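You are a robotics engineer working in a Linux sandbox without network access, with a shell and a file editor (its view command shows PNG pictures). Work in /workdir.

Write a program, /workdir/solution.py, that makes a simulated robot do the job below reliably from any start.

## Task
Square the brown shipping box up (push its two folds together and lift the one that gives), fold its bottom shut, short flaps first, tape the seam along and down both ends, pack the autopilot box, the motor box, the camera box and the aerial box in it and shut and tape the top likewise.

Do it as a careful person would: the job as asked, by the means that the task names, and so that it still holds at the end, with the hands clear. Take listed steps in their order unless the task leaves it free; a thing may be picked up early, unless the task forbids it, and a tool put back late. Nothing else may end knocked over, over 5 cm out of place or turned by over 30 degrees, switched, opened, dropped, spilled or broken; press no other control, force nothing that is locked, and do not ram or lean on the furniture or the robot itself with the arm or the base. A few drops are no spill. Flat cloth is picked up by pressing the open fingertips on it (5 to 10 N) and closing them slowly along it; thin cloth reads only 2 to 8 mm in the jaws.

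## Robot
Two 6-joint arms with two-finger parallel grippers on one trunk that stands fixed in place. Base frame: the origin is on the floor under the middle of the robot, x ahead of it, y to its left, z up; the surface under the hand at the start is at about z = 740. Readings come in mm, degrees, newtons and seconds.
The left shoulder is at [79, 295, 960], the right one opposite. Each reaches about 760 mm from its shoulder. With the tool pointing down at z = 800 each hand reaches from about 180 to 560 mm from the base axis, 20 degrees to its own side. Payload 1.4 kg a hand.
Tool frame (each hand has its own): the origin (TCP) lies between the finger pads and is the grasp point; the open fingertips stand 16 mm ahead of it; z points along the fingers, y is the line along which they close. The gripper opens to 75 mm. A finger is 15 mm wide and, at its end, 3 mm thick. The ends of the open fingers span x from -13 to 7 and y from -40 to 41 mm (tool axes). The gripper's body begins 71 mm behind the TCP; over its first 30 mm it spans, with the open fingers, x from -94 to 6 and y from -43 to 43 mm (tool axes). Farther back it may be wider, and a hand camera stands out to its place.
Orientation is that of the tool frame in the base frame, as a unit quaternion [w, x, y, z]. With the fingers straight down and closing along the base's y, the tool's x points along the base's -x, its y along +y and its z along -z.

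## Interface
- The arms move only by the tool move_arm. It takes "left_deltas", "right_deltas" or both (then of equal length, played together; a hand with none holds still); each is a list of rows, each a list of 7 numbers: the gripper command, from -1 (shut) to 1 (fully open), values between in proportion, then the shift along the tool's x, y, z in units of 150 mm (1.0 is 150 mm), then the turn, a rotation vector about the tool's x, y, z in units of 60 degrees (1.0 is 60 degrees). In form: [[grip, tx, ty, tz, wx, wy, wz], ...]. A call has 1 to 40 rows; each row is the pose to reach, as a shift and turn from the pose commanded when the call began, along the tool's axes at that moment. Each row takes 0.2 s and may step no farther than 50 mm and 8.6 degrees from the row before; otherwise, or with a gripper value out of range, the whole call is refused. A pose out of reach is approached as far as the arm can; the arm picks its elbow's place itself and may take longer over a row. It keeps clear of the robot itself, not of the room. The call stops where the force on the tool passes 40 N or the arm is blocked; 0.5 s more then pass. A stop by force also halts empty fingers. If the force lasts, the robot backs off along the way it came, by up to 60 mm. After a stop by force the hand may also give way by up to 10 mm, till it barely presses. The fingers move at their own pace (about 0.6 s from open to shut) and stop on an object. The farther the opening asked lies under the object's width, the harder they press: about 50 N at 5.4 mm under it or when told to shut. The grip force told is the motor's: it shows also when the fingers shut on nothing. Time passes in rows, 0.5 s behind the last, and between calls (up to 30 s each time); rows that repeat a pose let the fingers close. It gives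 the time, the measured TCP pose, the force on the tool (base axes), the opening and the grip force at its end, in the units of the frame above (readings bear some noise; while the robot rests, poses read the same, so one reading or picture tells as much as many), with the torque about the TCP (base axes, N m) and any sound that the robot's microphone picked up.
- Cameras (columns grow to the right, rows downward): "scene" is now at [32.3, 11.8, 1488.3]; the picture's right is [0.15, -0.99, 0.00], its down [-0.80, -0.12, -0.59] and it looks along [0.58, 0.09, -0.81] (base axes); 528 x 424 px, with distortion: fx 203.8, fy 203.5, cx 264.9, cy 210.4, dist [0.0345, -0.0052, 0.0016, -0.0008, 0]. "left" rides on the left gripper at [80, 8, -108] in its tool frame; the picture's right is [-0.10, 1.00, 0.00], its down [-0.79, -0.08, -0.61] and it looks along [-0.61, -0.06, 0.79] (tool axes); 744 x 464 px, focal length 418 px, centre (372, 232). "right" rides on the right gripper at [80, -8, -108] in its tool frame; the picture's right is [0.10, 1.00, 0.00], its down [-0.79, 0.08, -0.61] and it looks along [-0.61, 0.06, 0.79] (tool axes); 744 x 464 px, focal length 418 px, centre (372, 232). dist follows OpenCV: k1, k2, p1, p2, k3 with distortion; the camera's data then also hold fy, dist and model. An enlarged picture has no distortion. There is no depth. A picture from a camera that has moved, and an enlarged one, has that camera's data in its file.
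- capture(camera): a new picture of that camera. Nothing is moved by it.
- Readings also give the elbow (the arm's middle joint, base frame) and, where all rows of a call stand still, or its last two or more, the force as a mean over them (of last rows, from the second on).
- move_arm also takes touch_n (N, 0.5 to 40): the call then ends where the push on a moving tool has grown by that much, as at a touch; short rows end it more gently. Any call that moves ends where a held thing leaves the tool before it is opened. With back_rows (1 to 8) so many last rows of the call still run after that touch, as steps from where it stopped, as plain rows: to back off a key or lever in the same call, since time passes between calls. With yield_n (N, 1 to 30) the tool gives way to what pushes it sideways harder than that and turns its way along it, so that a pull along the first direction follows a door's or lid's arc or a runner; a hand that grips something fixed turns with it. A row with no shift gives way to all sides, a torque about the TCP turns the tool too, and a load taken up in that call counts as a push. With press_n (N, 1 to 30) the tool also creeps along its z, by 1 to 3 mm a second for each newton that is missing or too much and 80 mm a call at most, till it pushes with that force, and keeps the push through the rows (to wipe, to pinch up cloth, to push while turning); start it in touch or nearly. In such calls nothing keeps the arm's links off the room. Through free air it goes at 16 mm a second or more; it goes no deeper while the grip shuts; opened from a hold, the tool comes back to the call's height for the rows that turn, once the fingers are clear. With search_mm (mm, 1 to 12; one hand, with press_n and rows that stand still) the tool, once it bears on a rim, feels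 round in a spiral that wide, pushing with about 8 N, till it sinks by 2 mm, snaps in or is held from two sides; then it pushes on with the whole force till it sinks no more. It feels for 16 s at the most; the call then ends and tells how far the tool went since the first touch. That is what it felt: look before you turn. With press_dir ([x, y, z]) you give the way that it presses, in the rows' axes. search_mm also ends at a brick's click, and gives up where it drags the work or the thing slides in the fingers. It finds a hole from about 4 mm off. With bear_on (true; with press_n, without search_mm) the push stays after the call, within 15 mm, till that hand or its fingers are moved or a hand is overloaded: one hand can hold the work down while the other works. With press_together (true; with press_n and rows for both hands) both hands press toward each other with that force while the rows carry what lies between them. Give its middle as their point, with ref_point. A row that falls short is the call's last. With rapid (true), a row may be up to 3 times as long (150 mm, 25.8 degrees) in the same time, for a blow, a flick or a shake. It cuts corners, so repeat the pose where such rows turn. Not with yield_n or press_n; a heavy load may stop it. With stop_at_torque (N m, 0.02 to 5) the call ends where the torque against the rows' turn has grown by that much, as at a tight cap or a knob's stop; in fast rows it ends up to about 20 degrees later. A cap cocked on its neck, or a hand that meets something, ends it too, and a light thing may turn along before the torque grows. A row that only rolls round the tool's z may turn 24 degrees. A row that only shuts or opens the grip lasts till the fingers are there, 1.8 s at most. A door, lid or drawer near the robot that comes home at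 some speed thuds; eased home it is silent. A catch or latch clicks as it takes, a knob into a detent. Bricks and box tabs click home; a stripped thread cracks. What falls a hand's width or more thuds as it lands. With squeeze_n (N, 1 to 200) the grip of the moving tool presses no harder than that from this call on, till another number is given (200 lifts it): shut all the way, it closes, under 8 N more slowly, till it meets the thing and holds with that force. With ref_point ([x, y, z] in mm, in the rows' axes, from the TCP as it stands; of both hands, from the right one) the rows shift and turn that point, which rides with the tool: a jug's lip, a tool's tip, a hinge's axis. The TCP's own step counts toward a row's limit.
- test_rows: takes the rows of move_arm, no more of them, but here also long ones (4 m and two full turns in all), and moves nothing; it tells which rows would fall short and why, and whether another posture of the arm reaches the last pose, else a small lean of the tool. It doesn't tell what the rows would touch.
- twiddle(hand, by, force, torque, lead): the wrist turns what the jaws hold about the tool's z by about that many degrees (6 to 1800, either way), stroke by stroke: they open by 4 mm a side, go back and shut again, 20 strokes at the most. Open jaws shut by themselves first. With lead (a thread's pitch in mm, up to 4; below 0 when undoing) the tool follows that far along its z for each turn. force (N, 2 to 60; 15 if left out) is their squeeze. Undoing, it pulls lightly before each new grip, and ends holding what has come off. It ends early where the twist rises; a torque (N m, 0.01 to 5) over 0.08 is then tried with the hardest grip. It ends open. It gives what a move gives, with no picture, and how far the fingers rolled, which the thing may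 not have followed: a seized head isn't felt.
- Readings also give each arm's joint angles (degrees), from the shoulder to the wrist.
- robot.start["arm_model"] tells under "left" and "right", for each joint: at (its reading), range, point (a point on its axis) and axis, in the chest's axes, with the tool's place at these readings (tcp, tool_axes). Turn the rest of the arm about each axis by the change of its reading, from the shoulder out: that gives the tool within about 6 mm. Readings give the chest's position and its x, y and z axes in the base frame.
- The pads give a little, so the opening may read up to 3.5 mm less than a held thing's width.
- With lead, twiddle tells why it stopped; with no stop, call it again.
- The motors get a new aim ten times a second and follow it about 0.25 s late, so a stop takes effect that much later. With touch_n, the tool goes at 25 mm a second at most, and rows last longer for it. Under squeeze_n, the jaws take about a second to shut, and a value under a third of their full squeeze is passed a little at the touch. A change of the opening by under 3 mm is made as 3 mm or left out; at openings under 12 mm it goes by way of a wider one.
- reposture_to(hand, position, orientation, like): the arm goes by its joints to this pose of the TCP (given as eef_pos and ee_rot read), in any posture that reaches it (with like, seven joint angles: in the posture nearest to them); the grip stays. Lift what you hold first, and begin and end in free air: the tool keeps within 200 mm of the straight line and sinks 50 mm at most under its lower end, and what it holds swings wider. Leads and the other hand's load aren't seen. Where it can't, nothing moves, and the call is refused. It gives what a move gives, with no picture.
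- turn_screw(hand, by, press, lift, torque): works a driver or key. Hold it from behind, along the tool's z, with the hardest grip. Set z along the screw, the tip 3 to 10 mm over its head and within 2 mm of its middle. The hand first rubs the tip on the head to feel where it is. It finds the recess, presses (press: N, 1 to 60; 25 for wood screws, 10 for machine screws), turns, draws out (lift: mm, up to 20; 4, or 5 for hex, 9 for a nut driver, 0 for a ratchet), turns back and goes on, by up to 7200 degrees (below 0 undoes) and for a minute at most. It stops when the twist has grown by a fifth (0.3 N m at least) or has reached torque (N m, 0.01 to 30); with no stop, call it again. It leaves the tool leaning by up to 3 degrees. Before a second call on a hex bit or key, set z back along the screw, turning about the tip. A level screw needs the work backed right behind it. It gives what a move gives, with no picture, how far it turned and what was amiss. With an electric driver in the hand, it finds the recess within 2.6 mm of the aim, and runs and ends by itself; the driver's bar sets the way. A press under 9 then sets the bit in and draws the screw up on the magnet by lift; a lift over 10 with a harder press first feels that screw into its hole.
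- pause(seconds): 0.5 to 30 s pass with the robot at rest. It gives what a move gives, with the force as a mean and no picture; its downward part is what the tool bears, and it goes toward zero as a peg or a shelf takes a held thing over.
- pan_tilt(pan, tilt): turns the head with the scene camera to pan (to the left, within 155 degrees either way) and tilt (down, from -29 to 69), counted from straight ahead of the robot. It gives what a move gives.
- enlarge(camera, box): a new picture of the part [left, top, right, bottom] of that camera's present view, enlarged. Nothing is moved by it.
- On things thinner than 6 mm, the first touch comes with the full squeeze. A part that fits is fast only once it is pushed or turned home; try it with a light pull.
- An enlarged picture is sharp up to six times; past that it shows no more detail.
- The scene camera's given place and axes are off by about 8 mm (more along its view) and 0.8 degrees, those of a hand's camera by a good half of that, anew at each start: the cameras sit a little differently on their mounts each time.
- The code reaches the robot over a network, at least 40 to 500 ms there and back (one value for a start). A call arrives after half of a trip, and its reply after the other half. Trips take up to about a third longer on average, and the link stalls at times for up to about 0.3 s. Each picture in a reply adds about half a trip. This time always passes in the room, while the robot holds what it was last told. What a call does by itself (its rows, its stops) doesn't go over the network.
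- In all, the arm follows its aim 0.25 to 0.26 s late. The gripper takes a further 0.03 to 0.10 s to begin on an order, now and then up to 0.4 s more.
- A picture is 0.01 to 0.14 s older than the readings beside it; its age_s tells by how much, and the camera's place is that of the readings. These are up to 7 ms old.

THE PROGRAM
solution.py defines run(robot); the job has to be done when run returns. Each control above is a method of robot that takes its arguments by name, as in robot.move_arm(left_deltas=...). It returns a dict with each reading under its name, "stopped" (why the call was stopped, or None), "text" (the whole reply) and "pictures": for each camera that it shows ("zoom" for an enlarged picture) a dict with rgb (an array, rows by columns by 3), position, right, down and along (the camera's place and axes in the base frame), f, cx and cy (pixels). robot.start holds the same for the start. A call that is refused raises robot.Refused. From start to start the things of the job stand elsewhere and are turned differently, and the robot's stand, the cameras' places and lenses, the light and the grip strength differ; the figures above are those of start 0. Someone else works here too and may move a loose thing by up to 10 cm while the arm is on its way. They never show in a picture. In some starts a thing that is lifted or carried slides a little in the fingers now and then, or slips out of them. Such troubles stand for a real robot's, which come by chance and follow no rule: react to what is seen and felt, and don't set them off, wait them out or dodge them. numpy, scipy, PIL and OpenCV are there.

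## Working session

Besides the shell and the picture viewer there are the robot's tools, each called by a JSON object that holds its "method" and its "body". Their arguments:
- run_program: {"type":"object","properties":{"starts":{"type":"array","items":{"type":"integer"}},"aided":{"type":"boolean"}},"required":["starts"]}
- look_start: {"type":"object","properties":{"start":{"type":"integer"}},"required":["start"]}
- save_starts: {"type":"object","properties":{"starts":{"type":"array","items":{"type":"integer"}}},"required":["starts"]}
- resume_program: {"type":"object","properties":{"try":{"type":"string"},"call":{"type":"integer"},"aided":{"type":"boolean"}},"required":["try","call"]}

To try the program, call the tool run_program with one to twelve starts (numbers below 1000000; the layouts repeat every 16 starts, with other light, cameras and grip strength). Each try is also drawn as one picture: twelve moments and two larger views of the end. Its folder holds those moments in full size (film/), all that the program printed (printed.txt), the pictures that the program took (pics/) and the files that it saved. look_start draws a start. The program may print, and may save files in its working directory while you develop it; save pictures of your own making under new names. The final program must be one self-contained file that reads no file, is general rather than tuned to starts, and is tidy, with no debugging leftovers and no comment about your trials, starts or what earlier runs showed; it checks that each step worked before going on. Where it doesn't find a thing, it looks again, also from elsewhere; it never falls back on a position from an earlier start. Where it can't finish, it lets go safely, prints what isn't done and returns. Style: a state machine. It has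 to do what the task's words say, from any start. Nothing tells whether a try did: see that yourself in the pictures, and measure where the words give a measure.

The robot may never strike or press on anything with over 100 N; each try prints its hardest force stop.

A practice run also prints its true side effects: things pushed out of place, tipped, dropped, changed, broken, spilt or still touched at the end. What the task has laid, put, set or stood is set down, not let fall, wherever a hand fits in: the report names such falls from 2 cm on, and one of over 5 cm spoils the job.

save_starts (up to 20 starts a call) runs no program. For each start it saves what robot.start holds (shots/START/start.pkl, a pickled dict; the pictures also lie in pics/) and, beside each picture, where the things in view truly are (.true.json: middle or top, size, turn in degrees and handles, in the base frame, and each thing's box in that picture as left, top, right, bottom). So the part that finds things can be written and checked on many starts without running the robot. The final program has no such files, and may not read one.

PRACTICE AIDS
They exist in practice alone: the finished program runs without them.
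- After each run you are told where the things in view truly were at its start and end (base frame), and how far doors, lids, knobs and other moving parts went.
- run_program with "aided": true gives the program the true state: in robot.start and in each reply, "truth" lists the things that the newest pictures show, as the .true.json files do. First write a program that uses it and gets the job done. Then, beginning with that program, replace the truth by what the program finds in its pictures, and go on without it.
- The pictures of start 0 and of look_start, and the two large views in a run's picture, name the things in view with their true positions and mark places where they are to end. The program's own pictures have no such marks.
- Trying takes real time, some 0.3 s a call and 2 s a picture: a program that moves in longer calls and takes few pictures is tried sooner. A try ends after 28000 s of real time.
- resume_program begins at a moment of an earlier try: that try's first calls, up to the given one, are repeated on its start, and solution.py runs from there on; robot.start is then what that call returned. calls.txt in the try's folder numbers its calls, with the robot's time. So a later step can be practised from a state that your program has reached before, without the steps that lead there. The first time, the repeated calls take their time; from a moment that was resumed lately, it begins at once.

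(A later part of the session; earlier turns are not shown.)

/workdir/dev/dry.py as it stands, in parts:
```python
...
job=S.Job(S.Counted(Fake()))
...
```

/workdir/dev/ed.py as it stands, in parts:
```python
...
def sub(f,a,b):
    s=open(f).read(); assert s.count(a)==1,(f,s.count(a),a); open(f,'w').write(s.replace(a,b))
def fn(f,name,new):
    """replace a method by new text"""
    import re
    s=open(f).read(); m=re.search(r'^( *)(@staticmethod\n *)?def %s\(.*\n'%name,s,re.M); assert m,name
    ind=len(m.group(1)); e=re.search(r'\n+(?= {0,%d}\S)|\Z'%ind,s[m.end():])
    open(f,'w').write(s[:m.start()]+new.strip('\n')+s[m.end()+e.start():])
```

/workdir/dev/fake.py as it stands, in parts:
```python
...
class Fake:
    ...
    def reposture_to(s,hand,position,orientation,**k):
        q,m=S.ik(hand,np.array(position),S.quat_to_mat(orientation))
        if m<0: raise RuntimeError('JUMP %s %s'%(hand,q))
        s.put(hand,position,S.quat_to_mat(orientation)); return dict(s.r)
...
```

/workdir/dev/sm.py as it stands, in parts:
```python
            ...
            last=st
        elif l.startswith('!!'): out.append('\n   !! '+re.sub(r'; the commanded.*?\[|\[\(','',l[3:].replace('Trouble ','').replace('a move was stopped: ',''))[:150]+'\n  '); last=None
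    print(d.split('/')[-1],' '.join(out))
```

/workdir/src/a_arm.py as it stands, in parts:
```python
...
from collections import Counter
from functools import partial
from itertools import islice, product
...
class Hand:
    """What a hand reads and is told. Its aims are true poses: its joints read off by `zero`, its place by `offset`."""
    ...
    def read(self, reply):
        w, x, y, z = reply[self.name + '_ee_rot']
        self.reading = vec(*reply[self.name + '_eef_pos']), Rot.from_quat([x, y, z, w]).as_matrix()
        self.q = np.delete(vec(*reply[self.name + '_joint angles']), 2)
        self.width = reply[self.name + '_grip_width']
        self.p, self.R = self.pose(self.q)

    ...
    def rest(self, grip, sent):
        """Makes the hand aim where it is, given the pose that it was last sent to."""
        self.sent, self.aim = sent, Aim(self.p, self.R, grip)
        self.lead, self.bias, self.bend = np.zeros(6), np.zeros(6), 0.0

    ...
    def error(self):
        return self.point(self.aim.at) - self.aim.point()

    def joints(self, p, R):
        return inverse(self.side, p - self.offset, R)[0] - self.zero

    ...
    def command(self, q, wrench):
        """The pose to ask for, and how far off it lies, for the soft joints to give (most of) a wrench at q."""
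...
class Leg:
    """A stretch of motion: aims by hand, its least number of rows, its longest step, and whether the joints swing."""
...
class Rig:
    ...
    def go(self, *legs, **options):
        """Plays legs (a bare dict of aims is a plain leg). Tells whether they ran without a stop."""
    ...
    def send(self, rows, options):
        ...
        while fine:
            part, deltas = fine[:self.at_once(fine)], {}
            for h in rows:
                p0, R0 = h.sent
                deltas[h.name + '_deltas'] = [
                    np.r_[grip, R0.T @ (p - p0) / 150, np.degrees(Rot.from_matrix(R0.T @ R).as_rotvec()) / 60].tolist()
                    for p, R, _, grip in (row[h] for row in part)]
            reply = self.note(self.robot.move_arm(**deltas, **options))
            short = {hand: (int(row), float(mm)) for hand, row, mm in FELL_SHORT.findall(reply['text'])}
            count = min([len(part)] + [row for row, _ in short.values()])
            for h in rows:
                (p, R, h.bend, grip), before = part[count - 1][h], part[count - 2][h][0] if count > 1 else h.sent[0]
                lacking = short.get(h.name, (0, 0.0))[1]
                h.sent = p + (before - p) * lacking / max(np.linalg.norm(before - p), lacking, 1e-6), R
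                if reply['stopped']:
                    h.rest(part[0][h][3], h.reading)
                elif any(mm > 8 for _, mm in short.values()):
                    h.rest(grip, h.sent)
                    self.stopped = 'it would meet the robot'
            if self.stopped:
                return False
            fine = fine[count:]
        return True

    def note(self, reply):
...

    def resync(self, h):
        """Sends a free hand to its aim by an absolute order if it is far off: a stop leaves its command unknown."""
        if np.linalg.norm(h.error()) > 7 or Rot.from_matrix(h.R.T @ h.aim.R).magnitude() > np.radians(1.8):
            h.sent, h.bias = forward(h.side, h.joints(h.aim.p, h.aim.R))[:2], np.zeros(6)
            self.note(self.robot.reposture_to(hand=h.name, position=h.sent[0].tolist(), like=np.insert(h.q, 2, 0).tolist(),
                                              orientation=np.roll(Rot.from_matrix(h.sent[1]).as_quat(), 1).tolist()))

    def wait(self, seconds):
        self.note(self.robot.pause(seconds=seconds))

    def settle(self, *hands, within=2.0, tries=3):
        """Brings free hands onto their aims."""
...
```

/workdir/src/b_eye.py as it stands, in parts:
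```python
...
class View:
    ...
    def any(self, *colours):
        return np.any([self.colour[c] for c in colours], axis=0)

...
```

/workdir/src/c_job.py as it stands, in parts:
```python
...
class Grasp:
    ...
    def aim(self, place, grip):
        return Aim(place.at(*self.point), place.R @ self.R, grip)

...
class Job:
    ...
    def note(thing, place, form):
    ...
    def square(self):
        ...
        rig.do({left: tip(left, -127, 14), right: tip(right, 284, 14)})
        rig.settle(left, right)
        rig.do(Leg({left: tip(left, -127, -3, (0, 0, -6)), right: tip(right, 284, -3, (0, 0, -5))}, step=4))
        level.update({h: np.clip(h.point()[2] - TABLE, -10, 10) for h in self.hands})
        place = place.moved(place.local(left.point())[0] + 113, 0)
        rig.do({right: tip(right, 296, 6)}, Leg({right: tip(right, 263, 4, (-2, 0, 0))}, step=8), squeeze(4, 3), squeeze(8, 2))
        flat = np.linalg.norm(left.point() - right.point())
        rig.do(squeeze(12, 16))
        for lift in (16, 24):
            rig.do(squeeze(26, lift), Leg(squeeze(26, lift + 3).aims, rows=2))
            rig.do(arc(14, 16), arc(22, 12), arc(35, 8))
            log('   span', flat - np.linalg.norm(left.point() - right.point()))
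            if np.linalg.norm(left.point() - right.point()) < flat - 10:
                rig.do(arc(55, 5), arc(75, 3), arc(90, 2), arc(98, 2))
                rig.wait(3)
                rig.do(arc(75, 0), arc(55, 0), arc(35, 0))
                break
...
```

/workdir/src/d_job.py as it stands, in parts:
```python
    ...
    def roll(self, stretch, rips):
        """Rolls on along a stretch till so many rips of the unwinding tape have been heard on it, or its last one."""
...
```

```bash
cd /workdir && cat src/e_main.py; cat dev/z_dev.py; cat dev/build.sh
```

```text
    # ------------------------------------------------------------ running

    def relax(self):
        """Has both hands stop pushing, and stay where they are."""
        for h in self.hands:
            h.aim, h.bias = Aim(h.p, h.R, h.aim.grip), np.zeros(6)
        self.rig.go(Leg({h: h.aim for h in self.hands}, rows=3))

    def draw_back(self, h, *ways):
        """Shifts a hand by the first of these ways that it can go."""
        for way in ways:
            if h.leeway(h.aim.shifted(way / 2), h.aim.shifted(way)) > min(h.leeway(h.aim), 0.0):
                self.rig.go(Leg({h: h.aim.shifted(way)}, step=20))
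                return

    def let_go(self):
        """Frees both hands gently, draws them back, and puts down what they hold."""
        self.pin = None
        self.relax()
        holder = self.held and (self.right if self.held is self.gun else self.left)
        if holder and holder.width < 12:
            holder.bear()
            holder = self.held = None
        for h in self.hands:
            if h is holder:
                out = -30 * self.box.place.R @ self.stretch.inward if self.stretch else UP * 30
                self.draw_back(h, out, UP * 20)
            elif h.point()[2] < TABLE + 290 and h.point()[0] > 190:
                if h.width > 1.0 and h.aim.grip == SHUT:
                    self.rig.go(Leg({h: Aim(grip=gap(h.width + 22))}, rows=3), squeeze_n=FIRM)
                back = -50 * h.aim.R[:, 2]
                self.draw_back(h, back + UP * 15, back, UP * 50, back / 2)
        self.stretch = None
        if self.held is self.gun:
            self.stand_aside(self.left)
            self.leave_gun(self.gun.place)
        elif self.held:
            self.put(self.held, self.grasp, self.held.place)

    def run(self, state='calibrate'):
        visits, troubles, free = Counter(), 0, True
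        while state and troubles < MOST_TROUBLES and visits[state, self.end] < MOST_VISITS:
            visits[state, self.end] += 1
            try:
                if not free:
                    self.let_go()
                    free = True
                state = getattr(self, state)()
            except (Trouble, self.rig.robot.Refused) as trouble:
                print('%s: %s' % (state, trouble))
                state = AFTER_TROUBLE.get(state, state) if free else state
                free, troubles = False, troubles + 1
        if state:
            self.give_up(state)

    def give_up(self, state):
        steps = [step for step, (end, states) in enumerate(STEPS.values()) if state in states and end in (None, self.end)]
        print('not done: ' + ', '.join(list(STEPS)[min(steps, default=0):]))
        try:
            self.let_go()
            self.park()
        except (Trouble, self.rig.robot.Refused) as trouble:
            print('the hands are not clear: %s' % trouble)


MOST_TROUBLES, MOST_VISITS = 20, 16
AFTER_TROUBLE = {'square': 'check_square', 'overbend': 'check_square', 'stand': 'check_stand', 'long_flaps': 'swivel',
                 'hold': 'swivel', 'tape': 'ready_gun', 'tape_seam': 'ready_gun', 'tape_end': 'ready_gun',
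                 'turn_over': 'check_over'}
SHUTTING = 'short_flaps', 'spread', 'ready_gun', 'swivel', 'long_flaps'
TAPING = 'hold', 'tape', 'tape_seam', 'tape_end', 'check_tape'
STEPS = {'square the box up': (None, ()), 'shut its bottom': ('bottom', ('stand', 'check_stand') + SHUTTING),
         'tape its bottom': ('bottom', TAPING), 'pack the small boxes': (None, ('turn', 'turn_over', 'check_over', 'pack')),
         'shut its top': ('top', SHUTTING), 'tape its top': ('top', TAPING),
         'put the tape gun back': (None, ('stow_gun', 'finish'))}


def run(robot):
    Job(robot).run()


# ================================================================ development only
import base64, pickle, re, sys, traceback, zlib
np.set_printoptions(precision=1, suppress=True, linewidth=200)
_LOG, _ST = open('log.txt', 'w'), open('state.txt', 'w')
DEV = dict(n=0, t=0.0, truth={}, reply=None)


def log(*a):
    s = ' '.join(str(x) for x in a)
    print(re.sub(r'-0\b(?!\.\d)', '0', re.sub(r' +', ' ', s.replace('. ', ' ').replace('.]', ']'))).replace('[ ', '['), file=_LOG, flush=True)


class Counted:
    def __init__(self, robot):
        self._r, self.start, self.Refused = robot, robot.start, robot.Refused

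    def __getattr__(self, name):
        def call(**k):
            out = getattr(self._r, name)(**k)
            DEV['n'] += 1; DEV['t'] = out.get('clock', DEV['t']); DEV['reply'] = out
            odd = [l for l in out.get('text', '').splitlines() if re.search('short|reach|clear of|limit|slid|gave way|backed', l) and not out.get('stopped')]
            if odd: log('   TEXT #%d' % DEV['n'], ' | '.join(odd)[:260])
            if 'truth' in out:
                DEV['truth'] = {t['name'].replace('brown shipping box', 'B').replace(' flap', '').replace(' bottom', '_b').replace(' top', '_t'): t for t in out['truth']}
            return out
        return call


def freeze(o):
    if isinstance(o, np.ndarray): return ('nd', o.tolist(), str(o.dtype))
    if isinstance(o, np.generic): return o.item()
    if isinstance(o, (Place, Aim, Thing, Grasp)): return ('obj', type(o).__name__, freeze(vars(o)))
    if isinstance(o, Stretch): return ('fn', next(k for k, v in globals().items() if v is o))
    if callable(o): return ('fn', o.__name__)
    if isinstance(o, dict): return {k: freeze(v) for k, v in o.items()}
    if isinstance(o, list): return [freeze(v) for v in o]
    if isinstance(o, tuple): return ('tu', [freeze(v) for v in o])
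    return o


def thaw(o):
    if isinstance(o, dict): return {k: thaw(v) for k, v in o.items()}
    if isinstance(o, list): return [thaw(v) for v in o]
    if isinstance(o, tuple):
        if o[0] == 'nd': return np.array(o[1], o[2])
        if o[0] == 'fn': return globals()[o[1]]
        if o[0] == 'tu': return tuple(thaw(v) for v in o[1])
        x = object.__new__(globals()[o[1]]); vars(x).update(thaw(o[2])); return x
    return o


def dump(job, state):
    d = dict(job={k: v for k, v in vars(job).items() if k not in ('rig', 'left', 'right', 'hands', 'eye', 'held', 'visits') and not callable(v)},
             held=job.held and job.held.name, hands=[vars(h) for h in job.hands], eye={k: getattr(job.eye, k) for k in ('shift', 'twist', 'tints')})
    print(DEV['n'], state, base64.b64encode(zlib.compress(pickle.dumps(freeze(d), 2))).decode(), file=_ST, flush=True)


def angles():
    return ' '.join('%s=%.0f' % (n[2:].replace(' wall', 'W'), t['now']) for n, t in sorted(DEV['truth'].items()) if abs(t.get('now', 0)) > 2.5 and n not in ('B back wall', 'B right wall'))


def true_place(thing):
    T = DEV['truth']
    if thing.name == 'shipping box':
        if thing.shape is carton:
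            t = T.get('B inside'); b = T.get('B')
            if t: return Place(*t['top'][:2], t['yaw'])
            return None
        t = T.get('B')
    else:
        t = T.get(next((k for k in T if 'tape gun' in k), '') if thing.name == 'tape gun' else thing.name + ' box')
    return t and Place(*t['centre'][:2], t['yaw'])


def instrument(job):
    rig = job.rig
    go, glance, find, cal, tipf = rig.go, job.glance, View.find, job.eye.calibrate, View.fingertip

    def go2(*legs, **k):
        ok = go(*legs, **k)
        fr = [f for f in traceback.extract_stack()[:-1] if f.name not in ('do', 'travel', 'go2', 'approach')][-1]
        used = [h for h in job.hands if any(h in getattr(l, 'aims', l) for l in legs)]
        r = DEV['reply']
        if fr.name == 'press_roller':
            st = sys._getframe(1).f_locals['stretch']; e = job.right.error() @ job.box.place.R
            log('     roll #%d' % DEV['n'], 's%.0f' % job.progress(st), 'e', np.round(e), 'd%.0f%+.0f' % (job.drift, job.steer), 'y%.0f' % job.yielded, 'F', np.round(np.array(r['right_contact_force']) @ job.box.place.R), rig.heard.replace('heard: ', '!'), sys._getframe(3).f_code.co_name if sys._getframe(2).f_code.co_name != 'roll' else '') if rig.heard or sys._getframe(2).f_code.co_name != 'roll' or abs(e @ st.inward) > 3 else 0
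        elif fr.name not in ('settle', 'park', 'stand_aside') or not ok or rig.heard: log('    .%s:%d #%d t%.0f' % (fr.name, fr.lineno, DEV['n'], DEV['t']), *('%s%s e%s r%.0f F%s w%.0f' % (h.name[0].upper(), np.round(h.point(h.aim.at)), np.round(h.error()), np.degrees(Rot.from_matrix(h.R.T @ h.aim.R).magnitude()), np.round(r[h.name + '_contact_force']), h.width) for h in used),
            rig.heard.replace('heard: ', '!'), '' if ok else 'STOP ' + str(rig.stopped)[:200])
        return ok

    def snap(tag='', cams=()):
        job.eye.look(np.concatenate(job.box.solids()), 90)
        r = DEV['reply']
        log('   snap #%d' % DEV['n'], tag, angles(), {k: DEV['truth']['B'].get(k) for k in ('centre', 'yaw', 'tilt')} if 'B' in DEV['truth'] else '', *('q%s T%s' % (np.round(h.q), r[h.name + '_torque']) for h in job.hands if h.name + '_torque' in r))
        for c in cams: rig.robot.capture(camera=c)
        g = DEV['truth'].get('red tape gun')
        if g and job.held is job.gun:
            h = job.right; c, k = (vec(*g['centre']) - h.p) @ h.R, (vec(*g['handles'][0]) - h.p) @ h.R
            log('   gun in tool: centre', np.round(c @ HUNG.T), 'handle', np.round(k @ HUNG.T), 'w', h.width, 'Fg', DEV['reply'].get('right_grasp_force'))
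    globals()['snap'] = snap

    def find2(self, thing, seeds, loose=()):
        out = find(self, thing, seeds, loose)
        DEV['fit'] = out; DEV['agree'] = DEV.get('agree', []) + [round(float(out[0]), 2)]
        return out

    def glance2(thing, *a, **k):
        DEV['agree'] = []
        ok = glance(thing, *a, **k)
        p, t = thing.place, true_place(thing)
        err = 'err(%.0f %.0f %.0f)' % (p.x - t.x, p.y - t.y, wrap(p.yaw - t.yaw, min(thing.period, 180))) if t else ''
        log('  see #%d' % DEV['n'], thing.name.split()[0], 'ok' if ok else 'NO', DEV['agree'], '(%.0f %.0f %.0f)' % (p.x, p.y, p.yaw), np.round(thing.form) if thing is job.box else '', err, angles() if thing is job.box else '')
        return ok

    def confirm2(thing, hand=job.left):
        DEV['agree'] = []; was = thing.place
        try: return confirm(thing)
        finally:
            p, t = DEV['fit'][1], true_place(thing)
            log('  hand #%d' % DEV['n'], thing.name.split()[0], DEV['agree'], 'vs scene (%.0f %.0f %.0f)' % (p.x - was.x, p.y - was.y, wrap(p.yaw - was.yaw, 180)), t and 'err(%.0f %.0f %.0f)' % (p.x - t.x, p.y - t.y, wrap(p.yaw - t.yaw, thing.period)))
    confirm, job.sight = job.sight, confirm2

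    def cal2(s):
        cal(s)
        e = job.eye
        tips = [h.posed(q).point() for v, h, q, px in s]
        res = [(v.pixels(v.origin + (t - v.origin - e.shift) @ e.twist) - px) / v.scale(t) for (v, h, q, px), t in zip(s, tips)]
        pickle.dump([(dict(origin=v.origin, axes=v.axes, f=v.f, centre=v.centre), h.side, q, px) for v, h, q, px in s], open('cal.pkl', 'wb'))
        log('  cal', len(s), 'shift', e.shift, 'twist', np.degrees(Rot.from_matrix(e.twist).as_rotvec()), 'zero', *(h.zero for h in job.hands), 'off', *(h.offset for h in job.hands), 'res', np.round(np.ravel(res)))

    def tip2(self, hand):
        px = tipf(self, hand)
        log('    tip #%d' % DEV['n'], hand.name, px, None if px is None else (px - self.pixels(hand.point())) / self.scale(hand.point()))
        return px

    rig.go, job.glance, View.find, job.eye.calibrate, View.fingertip = go2, glance2, find2, cal2, tip2

    def staged(name, fn):
        def state():
            if name in STOP_AT and DEV.setdefault('seen', {}).get(name, 0) >= STOP_AT[name]:
                dump(job, name); log('== stop before', name, '#%d t%.0f' % (DEV['n'], DEV['t'])); return None
            DEV.setdefault('seen', {})[name] = DEV.get('seen', {}).get(name, 0) + 1
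            dump(job, name); log('== %s #%d t%.0f' % (name, DEV['n'], DEV['t']))
            try:
                return fn()
            except Exception as e:
                log('!! %s' % type(e).__name__, str(e)[:250], [(f.name, f.lineno) for f in traceback.extract_tb(e.__traceback__)][1:])
                if DEV.setdefault('tr', []).append(1) or len(DEV['tr']) > STOP_AT.get('!', 99): return None
                raise
        return state
    for name in STATES:
        if hasattr(job, name): setattr(job, name, staged(name, getattr(job, name)))


STATES = 'calibrate survey clear drag square check_square overbend stand check_stand short_flaps spread ready_gun swivel long_flaps hold tape tape_seam tape_end check_tape turn turn_over check_over pack stow_gun finish let_go'.split()


def run(robot):
    job = Job(Counted(robot)); state = 'calibrate'
    if robot.start.get('clock', 0) > 1:
        R = [(r, thaw(pickle.loads(zlib.decompress(base64.b64decode(r[2]))))) for r in RESUME]
        r, d = min(R, key=lambda r: sum(np.linalg.norm(v['reading'][0] - h.reading[0]) for h, v in zip(job.hands, r[1]['hands'])))
        DEV['n'], state = int(r[0]), r[1]
        vars(job).update(d['job']); vars(job.eye).update(d['eye'])
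        job.held = next((t for t in job.loose + [job.gun, job.box] if t.name == d['held']), None)
        for h, v in zip(job.hands, d['hands']): vars(h).update(v); h.bulk = np.reshape(h.bulk, (-1, 4))
        job.eye.tints.setdefault('left', job.eye.tints['scene']); job.eye.turn(*HEAD)
        if not isinstance(job.taping, dict): job.taping = {'bottom': job.taping, 'top': Place(450, -115, -36)}
        for k, v in vars(Job(robot)).items(): vars(job).setdefault(k, v)
    instrument(job)
    job.run(state)
    log('== end #%d t%.0f' % (DEV['n'], DEV['t']))
#!/bin/bash
# build.sh final | build.sh "{'stand':0}" [TRY:CALL[:STATE] ...]
cd /workdir
cat src/*.py > solution.py
if [ "$1" != final ]; then
  echo "STOP_AT = ${1:-{\}}" >> solution.py; shift
  echo "RESUME = []" >> solution.py
  for a in "$@"; do IFS=: read t c s <<< "$a"; l=($(grep "^$c " runs/$t/state.txt | tail -1)); [ -z "${l[2]}" ] && echo NO STATE $a
    echo "RESUME += [('${l[0]}', '${s:-${l[1]}}', '${l[2]}')]" >> solution.py; done
  cat dev/z_dev.py >> solution.py
fi
python3 -m py_compile solution.py
```

```bash
cd /workdir && cat src/b_eye.py; cat dev/dry.py; cat dev/S.py dev/T.py dev/ed.py
```

```text
# ---------------------------------------------------------------- the things of the job

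LENGTH, WIDTH, WALL, FLAP, CARD = 220.0, 150.0, 101.0, 76.0, 3.5
ITEMS = {'autopilot': ('blue', (95, 54, 30)), 'motor': ('red', (53, 53, 40)),
         'camera': ('yellow', (65, 45, 35)), 'aerial': ('green', (85, 36, 30))}
ROLL, HANDLE, ROLLER = vec(37, 8, 0), vec(-45, -17, 0), vec(142, -51, 0)
GUN_MIDDLE = 29.0


def tube(place, shear, far):
    """The box on a long wall, whose middle is the place: its end walls raised by `shear`, its far flaps `far` long."""
    lower = corners((-LENGTH / 2, LENGTH / 2), (2 - WALL / 2 - FLAP, WALL / 2 + far - 2), (1,))
    return [place.all(np.r_[lower, lower + (WIDTH * cos(shear), 0, WIDTH * sin(shear) + CARD)])]


def carton(place, rim, short=0.0, right=0.0, left=0.0):
    """The box standing with its rim at this height, its short and its two long upper flaps turned in by these angles."""
    u, v, flap = LENGTH / 2, WIDTH / 2, FLAP - 2
    solids = [corners((-u, u), (-v, v), (0, rim))]
    for s, long in ((1, left), (-1, right)):
        solids.append(np.r_[corners((s * u,), (4 - v, v - 4), (rim - CARD,)),
                            corners((s * (u - flap * sin(short)),), (4 - v, v - 4), (rim - CARD + flap * cos(short),))])
        solids.append(np.r_[corners((4 - u, u - 4), (s * v,), (rim,)),
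                            corners((4 - u, u - 4), (s * (v - flap * sin(long)),), (rim + flap * cos(long),))])
    return [place.all(solid) for solid in solids]


def cuboid(place, length, width, height, lift=0.0):
    return [place.all(corners((-length / 2, length / 2), (-width / 2, width / 2), (lift, lift + height)))]


def gun(place):
    roll = [ROLL + (54.5 * cos(a), 54.5 * sin(a), z) for a in range(0, 360, 20) for z in (5, 53)]
    return [place.all(np.array(roll)), place.all(corners((-153, -23), (-28, -6), (4, 36)))]


class Thing:
    """A thing on the table: its outline is shape(place, *form), and it looks the same when turned by `period`."""

    def __init__(self, name, colour, shape, form=(), period=180):
        self.name, self.colour, self.shape, self.form, self.period = name, colour, shape, form, period
        self.place = None

    def solids(self, place=None):
        return self.shape(place or self.place, *self.form)

    def block(self, place=None):
        return Block(place or self.place, self.solids(place))

    def reform(self, index, value):
        self.form = self.form[:index] + (value,) + self.form[index + 1:]


# ---------------------------------------------------------------- pictures

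def tints(rgb):
    """Redness, yellowness and lightness of each pixel, as logarithms."""
    logs = np.log(cv2.GaussianBlur(np.asarray(rgb, np.float32), (0, 0), 0.8) + 6)
    return np.dstack([logs[..., 0] - logs[..., 1], logs[..., 1] - logs[..., 2], logs.mean(axis=2)])


def table_tint(picture):
    """The commonest light colour where a picture looks at the middle of the table."""
    view = View(picture, 0)
    spots = np.int32(view.pixels(corners(range(330, 720, 14), range(-680, 400, 14), (TABLE,))))
    spots = spots[np.all((spots >= 0) & (spots < view.light.shape[::-1]), axis=1)]
    pixels = tints(picture['rgb'])[spots[:, 1], spots[:, 0]]
    pixels = pixels[(pixels[:, 2] > 4.2) & (pixels[:, 1] > 0.03)]
    if not len(pixels):
        raise Trouble('the table is not to be seen')
    alike = np.linalg.norm(pixels[:, None, :2] - pixels[:, :2], axis=2) < 0.04
    return np.median(pixels[alike[alike.sum(axis=1).argmax()]], axis=0)


class View:
    """An undistorted picture with its camera's place, and its pixels sorted by colour."""

    def __init__(self, picture, table, shift=(0, 0, 0), twist=np.eye(3)):
        self.origin = vec(*picture['position']) + shift
        self.axes = twist @ np.column_stack([picture['right'], picture['down'], picture['along']])
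        self.f, self.centre = picture['f'], vec(picture['cx'], picture['cy'])
        red, yellow, self.light = np.moveaxis(tints(picture['rgb']) - table, 2, 0)
        self.warmth, self.hidden = red + yellow, np.zeros(red.shape, bool)
        self.colour = {'blue': yellow < -0.45, 'green': (red < -0.35) & (yellow > -0.45),
                       'red': (red > 0.4) & (yellow < 0.2), 'yellow': (yellow > 0.55) & (red < 0.19),
                       'orange': (yellow > 0.38) & (red > 0.19), 'straw': (yellow > 0.28) & (red < yellow / 2),
                       'brown': (self.warmth > 0.14) & (red > 0.04) & (red < 0.4) & (yellow > 0.02) & (yellow < 0.38),
                       'beige': (np.hypot(red, yellow) < 0.1) & (self.light > -0.7)}
        self.colour['dark'] = (self.light < -0.6) & (np.abs(self.warmth + 0.15) < 0.25)

    def pixels(self, points):
        seen = (points - self.origin) @ self.axes
        return self.centre + self.f * seen[..., :2] / np.maximum(seen[..., 2:], 20.0)

    def on_level(self, pixel, z):
        ray = self.axes @ np.r_[(pixel - self.centre) / self.f, 1]
        return self.origin + ray * (z - self.origin[2]) / ray[2]

    def scale(self, point):
        """Pixels to a millimetre at a point."""
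        return self.f / max((point - self.origin) @ self.axes[:, 2], 20.0)

    def sample(self, image, points):
        where = self.pixels(points).astype(np.float32)
        return cv2.remap(image.astype(np.float32), where[..., 0], where[..., 1], cv2.INTER_LINEAR)

    def cover(self, solids):
        mask = np.zeros(self.light.shape, np.uint8)
        for solid in solids:
            cv2.fillConvexPoly(mask, cv2.convexHull(np.int32(self.pixels(solid) * 16)), 1, shift=4)
        return mask

    def hide_arms(self, hands):
        mask = self.hidden.astype(np.uint8)
        for h in hands:
            joints = forward(h.side, h.q + h.zero)[2][1:5] + h.offset
            for a, b, radius in zip(joints, joints[1:], (62, 56, 45)):
                ends = [tuple(int(v) for v in self.pixels(p)) for p in (a, b)]
                cv2.line(mask, *ends, 1, int(2 * radius * max(self.scale(a), self.scale(b))))
        self.hidden = mask > 0

    def hide(self, solids, margin):
        size = 2 * int(margin * self.scale(solids[0][0])) + 1
        self.hidden = self.hidden | (cv2.dilate(self.cover(solids), np.ones((size, size), np.uint8)) > 0)

    def any(self, *colours):
        return np.any([self.colour[c] for c in colours], axis=0)

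    def votes(self, colour, scale):
        """For each pixel, how far it speaks for (up to 1) or against (down to -1) a thing of this colour."""
        printed = ('blue', 'green', 'red', 'yellow')
        if colour == 'brown':
            votes = np.where(self.any('brown', 'orange'), 1.0, np.where(self.any('dark', *printed), 0.0, -1.0))
        elif colour == 'orange':
            votes = np.where(self.any('orange', 'red'), 1.0, np.where(self.any('dark'), 0.0, -1.0))
        else:
            own = cv2.morphologyEx(self.any(colour).astype(np.uint8), cv2.MORPH_OPEN, np.ones((2, 2)))
            near = cv2.distanceTransform(1 - own, cv2.DIST_L2, 3) < 20 * scale
            label = near & ((self.warmth < -0.13) | self.any('straw') & (colour == 'yellow'))
            votes = np.where(self.any(colour), 1.0, np.where(label, 0.7, -0.3))
            votes = np.where(self.any('beige', *(c for c in printed if c != colour)), -1.0, votes)
            votes = np.where(self.any('dark'), 0.0, votes)
            votes = np.where(binary_fill_holes(votes > 0), np.maximum(votes, 0.7), votes)
        return (votes * ~self.hidden).astype(np.float32)

    def fit(self, votes, shape, guess, steps):
        """The numbers for which the outline of shape(*numbers) takes in the most votes, by a pattern search."""
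        def score(numbers):
            mask = self.cover(shape(*numbers))
            return cv2.mean(votes, mask)[0] * cv2.countNonZero(mask)

        best = vec(*guess)
        top, moves = score(best), [move for move in np.diag(vec(*steps)) if move.any()]
        moves += [a + s * b for i, a in enumerate(moves) for b in moves[:i] for s in (1, -1)]
        for size in (1, 0.5, 0.25, 0.12, 0.06):
            for _ in range(15):
                before = top
                for trial in (s * size * move for move in moves for s in (1, -1)):
                    value = score(best + trial)
                    if value > top:
                        best, top = best + trial, value
                if top == before:
                    break
        return best, top

    def agreement(self, votes, solids):
        """How well an outline suits the votes, from 0 to 1: full inside, empty just outside, and mostly in sight."""
        inside = self.cover(solids)
        rim = int(2 * max(3, 8 * self.scale(solids[0].mean(axis=0))) + 1)
        around = cv2.dilate(inside, np.ones((rim, rim), np.uint8)) > inside
        inner = (inside > 0) & ~(cv2.erode(inside, np.ones((rim, rim), np.uint8)) > 0)
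        good = np.sum(votes[inner] > 0) + np.sum(votes[around] < 0)
        bad = np.sum(votes[inner] < -0.5) + np.sum(votes[around] > 0)
        return good / max(good + bad, 0.4 * (inner.sum() + around.sum()), 1)

    def find(self, thing, seeds, loose=()):
        """The best fit of a thing from these places, with steps `loose` for its form: (agreement, place, form)."""
        def shape(x, y, yaw, *form):
            return thing.shape(Place(x, y, yaw), *form)

        if not seeds:
            return 0.0, None, None
        votes = self.votes(thing.colour, self.scale(seeds[0].p))
        steps = (14, 14, 8) + (loose or (0,) * len(thing.form))
        fits = [self.fit(votes, shape, (s.x, s.y, s.yaw, *thing.form), steps) for s in seeds]
        best = max(fits, key=lambda fit: fit[1])[0]
        return self.agreement(votes, shape(*best)), Place(*best[:3]), tuple(best[3:])

    def blobs(self, colour, z, least):
        """The middles, at height z, of the patches of a colour that are over `least` mm2, largest first."""
        mask = cv2.morphologyEx((self.colour[colour] & ~self.hidden).astype(np.uint8), cv2.MORPH_CLOSE, np.ones((3, 3)))
        _, _, stats, middles = cv2.connectedComponentsWithStats(mask)
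        points = [self.on_level(m, z) for m in middles[1:]]
        found = [(area / self.scale(p) ** 2, p) for area, p in zip(stats[1:, cv2.CC_STAT_AREA], points)]
        found.sort(key=lambda blob: -blob[0])
        return [p for area, p in found if area > least and 130 < p[0] < 850 and abs(p[1]) < 850]

    def patches(self, mask):
        """The outlines of a mask's larger patches, as they would lie on the table."""
        outlines = cv2.findContours(mask.astype(np.uint8), cv2.RETR_EXTERNAL, cv2.CHAIN_APPROX_SIMPLE)[0]
        return [np.array([self.on_level(pixel, TABLE) for pixel in cv2.convexHull(outline)[:, 0]])
                for outline in outlines if 25 < cv2.contourArea(outline) < 1500]

    def fingertip(self, hand):
        """The pixel where the shut fingers of a hand end, or None."""
        tip, along = hand.point(), hand.R[:, 2]
        guess, scale = self.pixels(tip), self.scale(tip)
        ahead = unit(self.pixels(tip + along) - guess)
        grey = ((self.light < -0.45) & (self.warmth < 0.0) & (self.warmth > -0.5)).astype(np.uint8)
        labels = cv2.connectedComponents(cv2.morphologyEx(grey, cv2.MORPH_OPEN, np.ones((2, 2))))[1]
        root = labels[self.cover([hand.p + corners((-40, 0), (-12, 12), (-70, -45)) @ hand.R.T]) > 0]
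        if not root.any():
            return None
        spots = np.argwhere(labels == np.bincount(root[root > 0]).argmax())[:, ::-1] - 0.5
        spots = spots[np.linalg.norm(spots - guess, axis=1) < 62 * scale]
        if len(spots) < 50:
            return None
        reach = spots @ ahead
        end = spots[reach > reach.max() - 2.0 * scale]
        pointed = np.ptp(end @ (ahead[1], -ahead[0])) < 20 * scale and np.linalg.norm(end.mean(axis=0) - guess) < 48 * scale
        return end.mean(axis=0) + ahead * scale if pointed else None


USUAL_ERRORS = np.r_[5, 5, 6, 0.5, 0.5, 0.5, [0.6, 0.7, 0.7, 3, 2.3, 1.8, 2, 3, 2] * 2]


class Eye:
    """Takes pictures, and corrects the scene camera's place by where it has seen the fingertips."""

    def __init__(self, robot, hands):
        self.robot, self.hands = robot, hands
        self.shift, self.twist, self.tints, self.whole = np.zeros(3), np.eye(3), {}, None

    def turn(self, pan, tilt):
        """Turns the head to where it stays, and learns how the table looks to the cameras."""
        self.robot.pan_tilt(pan=pan, tilt=tilt)
        pictures = {camera: self.robot.capture(camera=camera)['pictures'][camera] for camera in ('scene', 'left')}
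        self.tints = self.tints or {camera: table_tint(picture) for camera, picture in pictures.items()}
        self.whole = View(pictures['scene'], self.tints['scene'])

    def look(self, points, margin):
        """An enlarged scene picture that holds these points."""
        spots = self.whole.pixels(np.atleast_2d(points))
        size = vec(*self.whole.light.shape[::-1])
        room = margin * self.whole.scale(np.atleast_2d(points).mean(axis=0))
        half = size * min(np.max((np.ptp(spots, axis=0) / 2 + room) / size), 0.5)
        middle = np.clip((spots.min(axis=0) + spots.max(axis=0)) / 2, half, size - half)
        reply = self.robot.enlarge(camera='scene', box=[int(v) for v in np.r_[middle - half, middle + half]])
        view = View(reply['pictures']['zoom'], self.tints['scene'], self.shift, self.twist)
        view.hide_arms(self.hands)
        return view

    def from_hand(self, hand):
        picture = self.robot.capture(camera=hand.name)['pictures'][hand.name]
        twist, lens = hand.R @ hand.reading[1].T, vec(*picture['position'])
        return View(picture, self.tints[hand.name], hand.p + twist @ (lens - hand.reading[0]) - lens, twist)

    def calibrate(self, sightings):
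        """Fits the errors of the camera's place and of the arms' joints to sightings (view, hand, joint angles, pixel).

        An arm's readings are taken to be nearly right where its tool points down, straight ahead of the shoulder."""
        def arm(x, hand):
            zero, rest = np.split(x[6:].reshape(2, 9)[self.hands.index(hand)], [6])
            ahead = vec(400, 300 * hand.side, 800)
            return zero, rest + ahead - forward(hand.side, inverse(hand.side, ahead, DOWN)[0] + zero)[0]

        def misses(x):
            twist, arms = Rot.from_rotvec(np.radians(x[3:6])).as_matrix(), {h: arm(x, h) for h in self.hands}
            errors = []
            for view, hand, q, pixel in sightings:
                p, R = forward(hand.side, q + arms[hand][0])[:2]
                seen = (p + R @ (1, 2 * hand.side, 15) + arms[hand][1] - view.origin - x[:3]) @ twist @ view.axes
                errors.append((seen[:2] - (pixel - view.centre) * seen[2] / view.f) / 1.5)
            return np.r_[np.ravel([e / (1 + e @ e / 4) ** 0.3 for e in errors]), x / USUAL_ERRORS]

        x = least_squares(misses, np.zeros(24)).x
        self.shift, self.twist = x[:3], Rot.from_rotvec(np.radians(x[3:6])).as_matrix()
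        for hand in self.hands:
            hand.adjust(*arm(x, hand))"""dry run of solution.py (dev build) with stub perception: dry.py LAYOUT [STATE]"""
import sys, pickle, os, json, glob, time, numpy as np
sys.path.insert(0,'/workdir'); n=int(sys.argv[1]); os.makedirs(f'/tmp/dry{n}',exist_ok=True); os.chdir(f'/tmp/dry{n}')
import solution as S
from scipy.spatial.transform import Rotation as Rot
EDGE=[(315,525),(215,325),(185,340),(250,485),(235,485),(220,490),(175,350),(325,490),(265,525),(265,325),(225,485),(250,390),(175,525),(310,485),(280,380),(300,485)][n]
T={}
for f in glob.glob(f'/workdir/shots/{n}/pics/*.true.json'): T.update({t['name']:t for t in json.load(open(f))['things']})
if os.path.exists('/workdir/dev/extra.json'): X=json.load(open('/workdir/dev/extra.json')).get(str(n),{})
else: X={}
class Fake:
    class Refused(Exception): pass
    def __init__(s):
        s.start=pickle.load(open(f'/workdir/shots/{n}/start.pkl','rb')); s.r=dict(s.start); s.r.update(stopped=None,text='',clock=0); s.r.pop('truth',0); s.cmd={h:(np.array(s.r[h+'_eef_pos']),Rot.from_quat(np.roll(s.r[h+'_ee_rot'],-1)).as_matrix()) for h in ('left','right')}
    def move_arm(s,**k):
        for h in job.hands:
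            if h.name+'_deltas' in k:
                rows=k[h.name+'_deltas']; assert len(rows)<=40
                q=h.joints(h.aim.p,h.aim.R); p,R=S.forward(h.side,q)[:2]
                s.r[h.name+'_eef_pos']=list(p); s.r[h.name+'_ee_rot']=list(np.roll(Rot.from_matrix(R).as_quat(),1)); s.r[h.name+'_joint angles']=list(np.insert(q,2,0))
                s.r[h.name+'_grip_width']=max(37.5*(1+rows[-1][0]),s.thick())
        s.r['clock']+=.2*len(rows)+.7; s.r['text']='heard: rip' if HEAR[0] else ''
        return dict(s.r)
    def thick(s):
        f=sys._getframe()
        while f:
            if f.f_code.co_name in ('pick',) : return f.f_locals['grasp'].width
            if f.f_code.co_name in ('take_gun',) : return 22
            if f.f_code.co_name in ('stand','slide','long_flaps') : return 2.5
            f=f.f_back
        return job.held.form[1] if job.held and job.held.form else 22 if job.held else 0
    def pause(s,seconds): s.r['clock']+=seconds; return dict(s.r)
    def __getattr__(s,n): return lambda **k: dict(s.r)
HEAR=[True]
job=S.Job(S.Counted(Fake()))
def true(th):
    k={'shipping box':'brown shipping box','tape gun':'red tape gun'}.get(th.name,th.name+' box')
    if k in X: return S.Place(*X[k])
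    if k in T: return S.Place(*T[k]['centre'][:2],T[k]['yaw'])
    return S.Place(*{'brown shipping box':(420,-313 if n==1 else -130,0),'red tape gun':(500,-600 if n in (2,11,14) else -470,0)}[k])
class V:
    light=np.zeros((5,5))
    def sample(s,im,grid): return (grid[...,0]>EDGE[0])&(grid[...,1]<EDGE[1])&(grid[...,1]>EDGE[1]-1200)&~((grid[...,0]>(565 if n==6 else 700))&(grid[...,1]<-20))
    def any(s,*a): return np.zeros((5,5),bool)
    def hide(s,*a): pass
    def patches(s,*a): return []
    hidden=np.zeros((5,5),bool)
    def blobs(s,*a): return []
    def find(s,th,*a):
        if th.shape is S.carton: th.place=S.Place(455,-25,-90)
        return (th.shape is S.carton,)
    def cover(s,*a): return np.zeros((5,5),np.uint8)
    def fingertip(s,h): return np.zeros(2)
def glance(th,loose=(),lead=0):
    th.place=th.place or true(th)
    return True
job.sight=lambda th: (S.DEV.update(fit=(1,th.place,(0,0,0,0))), th.place)[1]; job.sight_held=lambda *a: np.zeros(3)
def recognise(*o):
    job.stand_aside(); st=sys._getframe(1).f_code.co_name
    if st=='check_square': return
    pl=job.box.place; job.box=S.Thing('shipping box','brown',*o[0]); job.box.place=S.Place(455,-25,-90) if st=='check_stand' else pl
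job.recognise=recognise
job.glance=glance; job.search=lambda th,*a: glance(th); job.tell_ends=lambda: None
job.eye.look=lambda *a: V(); job.eye.turn=lambda *a: None
S.instrument(job); S.snap=lambda *a: None
rng=np.random.default_rng(int(os.environ.get('SEED',0))*100+n)
def cal(s):
    for h in job.hands:
        z=rng.normal(size=6)*(.6,.6,.6,3,2.3,1.8)*float(os.environ.get('Z',0)); a=S.vec(400,300*h.side,800)
        h.adjust(z,a-S.forward(h.side,S.inverse(h.side,a,S.DOWN)[0]+z)[0])
job.eye.calibrate=cal
job.tape_seen=lambda: 0. if sys._getframe(1).f_code.co_name=='check_over' else 1.
DEF={}
_cmd=S.Hand.command
NM=['J%d-'%i for i in range(1,7)]+['J%d+'%i for i in range(1,7)]+['stretch','plate']
def cmd2(h,q,w):
    out=_cmd(h,q,w); f=sys._getframe(); names=[]
    while f.f_code.co_name not in S.STATES+['give_up']: names.append(f.f_code.co_name); f=f.f_back
    m=[*q-S.LIMITS[:,0],*S.LIMITS[:,1]-q,S.inverse(h.side,*S.forward(h.side,q)[:2])[1]/5,S.plate_room(h.side,q)]
    if 'withdraw' not in names and 'pick' not in names and 'put' not in names:
        k=(f.f_code.co_name,job.end[0],h.name[0],NM[int(np.argmin(m))]); DEF[k]=min(DEF.get(k,(99,)),(round(min(m)),f.f_lineno))
    return out
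S.Hand.command=cmd2
import io,contextlib
t=time.time()
with contextlib.redirect_stdout(io.StringIO()): job.run()
if len(sys.argv)>2: print(*[' '.join(k)+' %d:%d'%v for k,v in DEF.items() if v[0]<9],sep='\n')
L=open('log.txt').read().splitlines()
st=[l.split()[1] for l in L if l.startswith('==')]; tr=[l for l in L if l.startswith('!!')]
print(n,'cpu%.0f t%.0f'%(time.time()-t,S.DEV['t']),'c%d d%d p%d'%tuple(st.count(k) for k in ('clear','drag','pack')),st[-1],len(tr) or '',*[l[11:150] for l in tr[:1]])
import glob,pickle,json
exec(''.join(open(f).read() for f in sorted(glob.glob('/workdir/src/*.py'))))
np.set_printoptions(precision=0,suppress=True,linewidth=200)
class _R:
    start=pickle.load(open('/workdir/shots/3/start.pkl','rb'))
job=Job(_R()); L,R=job.hands
def lw(h,a): return '%s%s%.0f'%(h.name[0],h.joints(a.p,a.R),h.leeway(a))
exec(open('/workdir/dev/P.py').read())
import base64,zlib
_s=open('/workdir/dev/z_dev.py').read()
exec(_s[_s.index('def thaw'):_s.index('def dump')])
def load(run,call):
    l=[x for x in open('/workdir/runs/%s/state.txt'%run) if x.startswith('%d '%call)][-1].split()
    d=thaw(pickle.loads(zlib.decompress(base64.b64decode(l[2]))))
    vars(job).update(d['job']); vars(job.eye).update(d['eye'])
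    job.held=next((t for t in job.loose+[job.gun] if t.name==d['held']),None)
    for h,v in zip(job.hands,d['hands']): vars(h).update(v); h.bulk=np.reshape(h.bulk,(-1,4))
A,B,C,D,M,Z='src/a_arm.py','src/b_eye.py','src/c_job.py','src/d_job.py','src/e_main.py','dev/z_dev.py'
import os; os.chdir('/workdir')
def sub(f,a,b):
    s=open(f).read(); assert s.count(a)==1,(f,s.count(a),a); open(f,'w').write(s.replace(a,b))
def fn(f,name,new):
    """replace a method by new text"""
    import re
    s=open(f).read(); m=re.search(r'^( *)(@staticmethod\n *)?def %s\(.*\n'%name,s,re.M); assert m,name
    ind=len(m.group(1)); e=re.search(r'\n+(?= {0,%d}\S)|\Z'%ind,s[m.end():])
    open(f,'w').write(s[:m.start()]+new.strip('\n')+s[m.end()+e.start():])
```

```bash
cd /workdir && python3 - <<'E'
exec(open('/workdir/dev/ed.py').read())
sub(A,"""            short = {hand: (int(row), float(mm))""","""            if self.stopped:
                for h in self.hands:
                    h.rest(part[0][h][3] if h in rows else h.aim.grip, h.reading)
                return False
            short = {hand: (int(row), float(mm))""")
sub(A,"""                if reply['stopped']:
                    h.rest(part[0][h][3], h.reading)
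                elif any(mm > 8""","""                if any(mm > 8""")
fn(A,'resync','''
    def resync(self, h):
        """Sends a free hand to its aim by an absolute order if it is far off: a stop leaves its command unknown."""
        if np.linalg.norm(h.error()) > 7 or Rot.from_matrix(h.R.T @ h.aim.R).magnitude() > np.radians(1.8):
            h.bias = np.zeros(6)
            p, R, _ = h.command(h.joints(h.aim.p, h.aim.R), np.zeros(6))
            with suppress(self.robot.Refused):
                self.note(self.robot.reposture_to(hand=h.name, position=p.tolist(), like=np.insert(h.q, 2, 0).tolist(),
                                                  orientation=np.roll(Rot.from_matrix(R).as_quat(), 1).tolist()))
                h.sent = p, R
''')
sub(A,"from functools import partial","from contextlib import suppress\nfrom functools import partial")
sub(M,"""        self.rig.go(Leg({h: h.aim for h in self.hands}, rows=3))
""","""        self.rig.go(Leg({h: h.aim for h in self.hands}, rows=3))
        for h in self.hands:
            self.rig.resync(h)
""")
sub(C,"for lift in (16, 24):","for lift in (24, 28):")
E
grep -n "blocked" runs/08[3-6]*/log.txt | cut -c1-260 | head -20
```

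```text
runs/085_start23/log.txt:165: .move_gun:1594 #181 t266 R[557 -447 808] e[0 0 0] r0 F[0 0 0] w0 STOP stopped in row 4 (right hand): the arm was blocked (hand on something outside); the commanded pose is now the measured one
runs/085_start23/log.txt:166:!! Trouble a move was stopped: stopped in row 4 (right hand): the arm was blocked (hand on something outside); the commanded pose is now the measured one [('ready_gun', 1604), ('move_gun', 1594), ('do', 395)]
runs/086_start37/log.txt:189: .long_flaps:1523 #215 t351 L[442 62 971] e[0 0 0] r0 F[0 -2 0] w3 STOP stopped in row 1 (left hand): the arm was blocked; the commanded pose is now the measured one
runs/086_start37/log.txt:190:!! Trouble a move was stopped: stopped in row 1 (left hand): the arm was blocked; the commanded pose is now the measured one [('long_flaps', 1523), ('do', 399)]
```

```bash
cd /workdir && python3 - <<'E'
exec(open('/workdir/dev/ed.py').read())
sub('dev/dry.py',"    return out\nS.Hand.command=cmd2","""    F=np.linalg.norm(w[:3]+S.UP*h.weight); k=(f.f_code.co_name,job.end[0],h.name[0]); BEND[k]=max(BEND.get(k,(-99,)),(round(out[2]-2.9*F),round(out[2]),round(F),f.f_lineno))
    return out
BEND={}
S.Hand.command=cmd2""")
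sub('dev/dry.py',"L=open('log.txt')","if os.environ.get('B'): print(*[' '.join(k)+' over%d bend%d F%d :%d'%v for k,v in BEND.items() if v[0]>25],sep='\\n')\nL=open('log.txt')")
E
dev/build.sh "{}" && B=1 python3 dev/dry.py 5; grep -h "blocked" runs/0[5-8]*/log.txt | grep -v '^!!' | cut -c1-200 | sed 's/; the commanded.*//' | head -30
```

```text
square b r over52 bend118 F23 :1273
overbend b l over26 bend52 F9 :1311
long_flaps b l over61 bend84 F8 :1529
hold b l over71 bend123 F18 :1552
tape b r over43 bend73 F10 :1726
tape_seam b r over37 bend53 F6 :1736
tape_seam b l over62 bend104 F14 :1738
tape_end b r over45 bend61 F6 :1748
tape_end b l over37 bend71 F12 :1754
check_tape b r over34 bend50 F6 :1772
turn_over b l over39 bend59 F7 :1405
long_flaps t l over58 bend81 F8 :1529
hold t l over78 bend124 F16 :1552
tape t r over41 bend71 F10 :1726
tape_seam t r over37 bend53 F6 :1736
tape_seam t l over72 bend113 F14 :1738
tape_end t r over43 bend59 F6 :1748
tape_end t l over50 bend85 F12 :1754
check_tape t r over34 bend50 F6 :1772
stow_gun t r over27 bend43 F6 :1630
5 cpu9 t787 c3 d2 p6 finish 
 .tape_end:1484 #281 t488 L[471 -23 928] e[0 0 0] r0 F[1 0 1] w0 STOP stopped in row 9 (left hand): the arm was blocked (hand on something outside)
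 .long_flaps:1345 #181 t332 L[358 -58 965] e[0 0 0] r0 F[-1 0 1] w3 STOP stopped in row 10 (left hand): the arm was blocked
 .overbend:1214 #103 t172 L[388 -33 749] e[0 0 0] r0 F[-1 0 0] w0 STOP stopped in row 3 (left hand): the arm was blocked
 .overbend:1214 #116 t193 L[425 -29 748] e[0 0 0] r0 F[0 -1 -1] w0 STOP stopped in row 3 (left hand): the arm was blocked
 .overbend:1214 #129 t214 L[461 -35 748] e[0 0 0] r0 F[0 0 0] w0 STOP stopped in row 3 (left hand): the arm was blocked
 .overbend:1214 #113 t182 L[386 -39 740] e[0 0 0] r0 F[0 0 0] w0 STOP stopped in row 3 (left hand): the arm was blocked
 .overbend:1214 #128 t203 L[419 -36 740] e[0 0 0] r0 F[0 0 1] w0 STOP stopped in row 3 (left hand): the arm was blocked (hand on something outside)
 .overbend:1214 #163 t263 L[489 -40 741] e[0 0 0] r0 F[0 0 0] w0 STOP stopped in row 3 (left hand): the arm was blocked (hand on something outside)
 .overbend:1214 #178 t284 L[526 -52 741] e[0 0 0] r0 F[1 -1 -1] w0 STOP stopped in row 3 (left hand): the arm was blocked
 .calibrate:948 #24 t28 L[391 4 951] e[0 0 0] r0 F[0 -1 -1] w0 R[389 -90 952] e[0 0 0] r0 F[1 1 0] w0 STOP stopped in row 5 (left hand): the arm was blocked (arm near the other arm)
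 .tape_end:1689 #793 t1250 L[538 -69 925] e[0 0 0] r0 F[0 -1 1] w0 STOP stopped in row 1 (left hand): the arm was blocked (hand on something outside)
 .tape_end:1689 #298 t487 L[493 -30 923] e[0 0 0] r0 F[0 0 0] w0 STOP stopped in row 1 (left hand): the arm was blocked (hand on something outside)
 .tape_end:1689 #413 t649 L[496 -27 923] e[0 0 0] r0 F[0 0 1] w0 STOP stopped in row 1 (left hand): the arm was blocked (hand on something outside)
 .tape_end:1689 #344 t505 L[474 -42 926] e[0 0 0] r0 F[0 0 1] w0 STOP stopped in row 1 (left hand): the arm was blocked (hand on something outside)
 .tape_end:1689 #464 t658 L[475 -44 925] e[0 0 0] r0 F[0 0 0] w0 STOP stopped in row 1 (left hand): the arm was blocked (hand on something outside)
 .tape_end:1689 #590 t820 L[482 -49 928] e[0 0 0] r0 F[0 0 0] w0 STOP stopped in row 1 (left hand): the arm was blocked (hand on something outside)
 .tape_end:1689 #711 t974 L[484 -49 927] e[0 0 0] r0 F[0 0 0] w0 STOP stopped in row 1 (left hand): the arm was blocked (hand on something outside)
 .tape_end:1689 #828 t1125 L[486 -50 927] e[0 0 0] r0 F[1 0 1] w0 STOP stopped in row 1 (left hand): the arm was blocked (hand on something outside)
 .tape_end:1689 #951 t1278 L[487 -51 925] e[0 0 0] r0 F[1 0 0] w0 STOP stopped in row 1 (left hand): the arm was blocked (hand on something outside)
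 .move_gun:1594 #181 t266 R[557 -447 808] e[0 0 0] r0 F[0 0 0] w0 STOP stopped in row 4 (right hand): the arm was blocked (hand on something outside)
 .long_flaps:1523 #215 t351 L[442 62 971] e[0 0 0] r0 F[0 -2 0] w3 STOP stopped in row 1 (left hand): the arm was blocked
```

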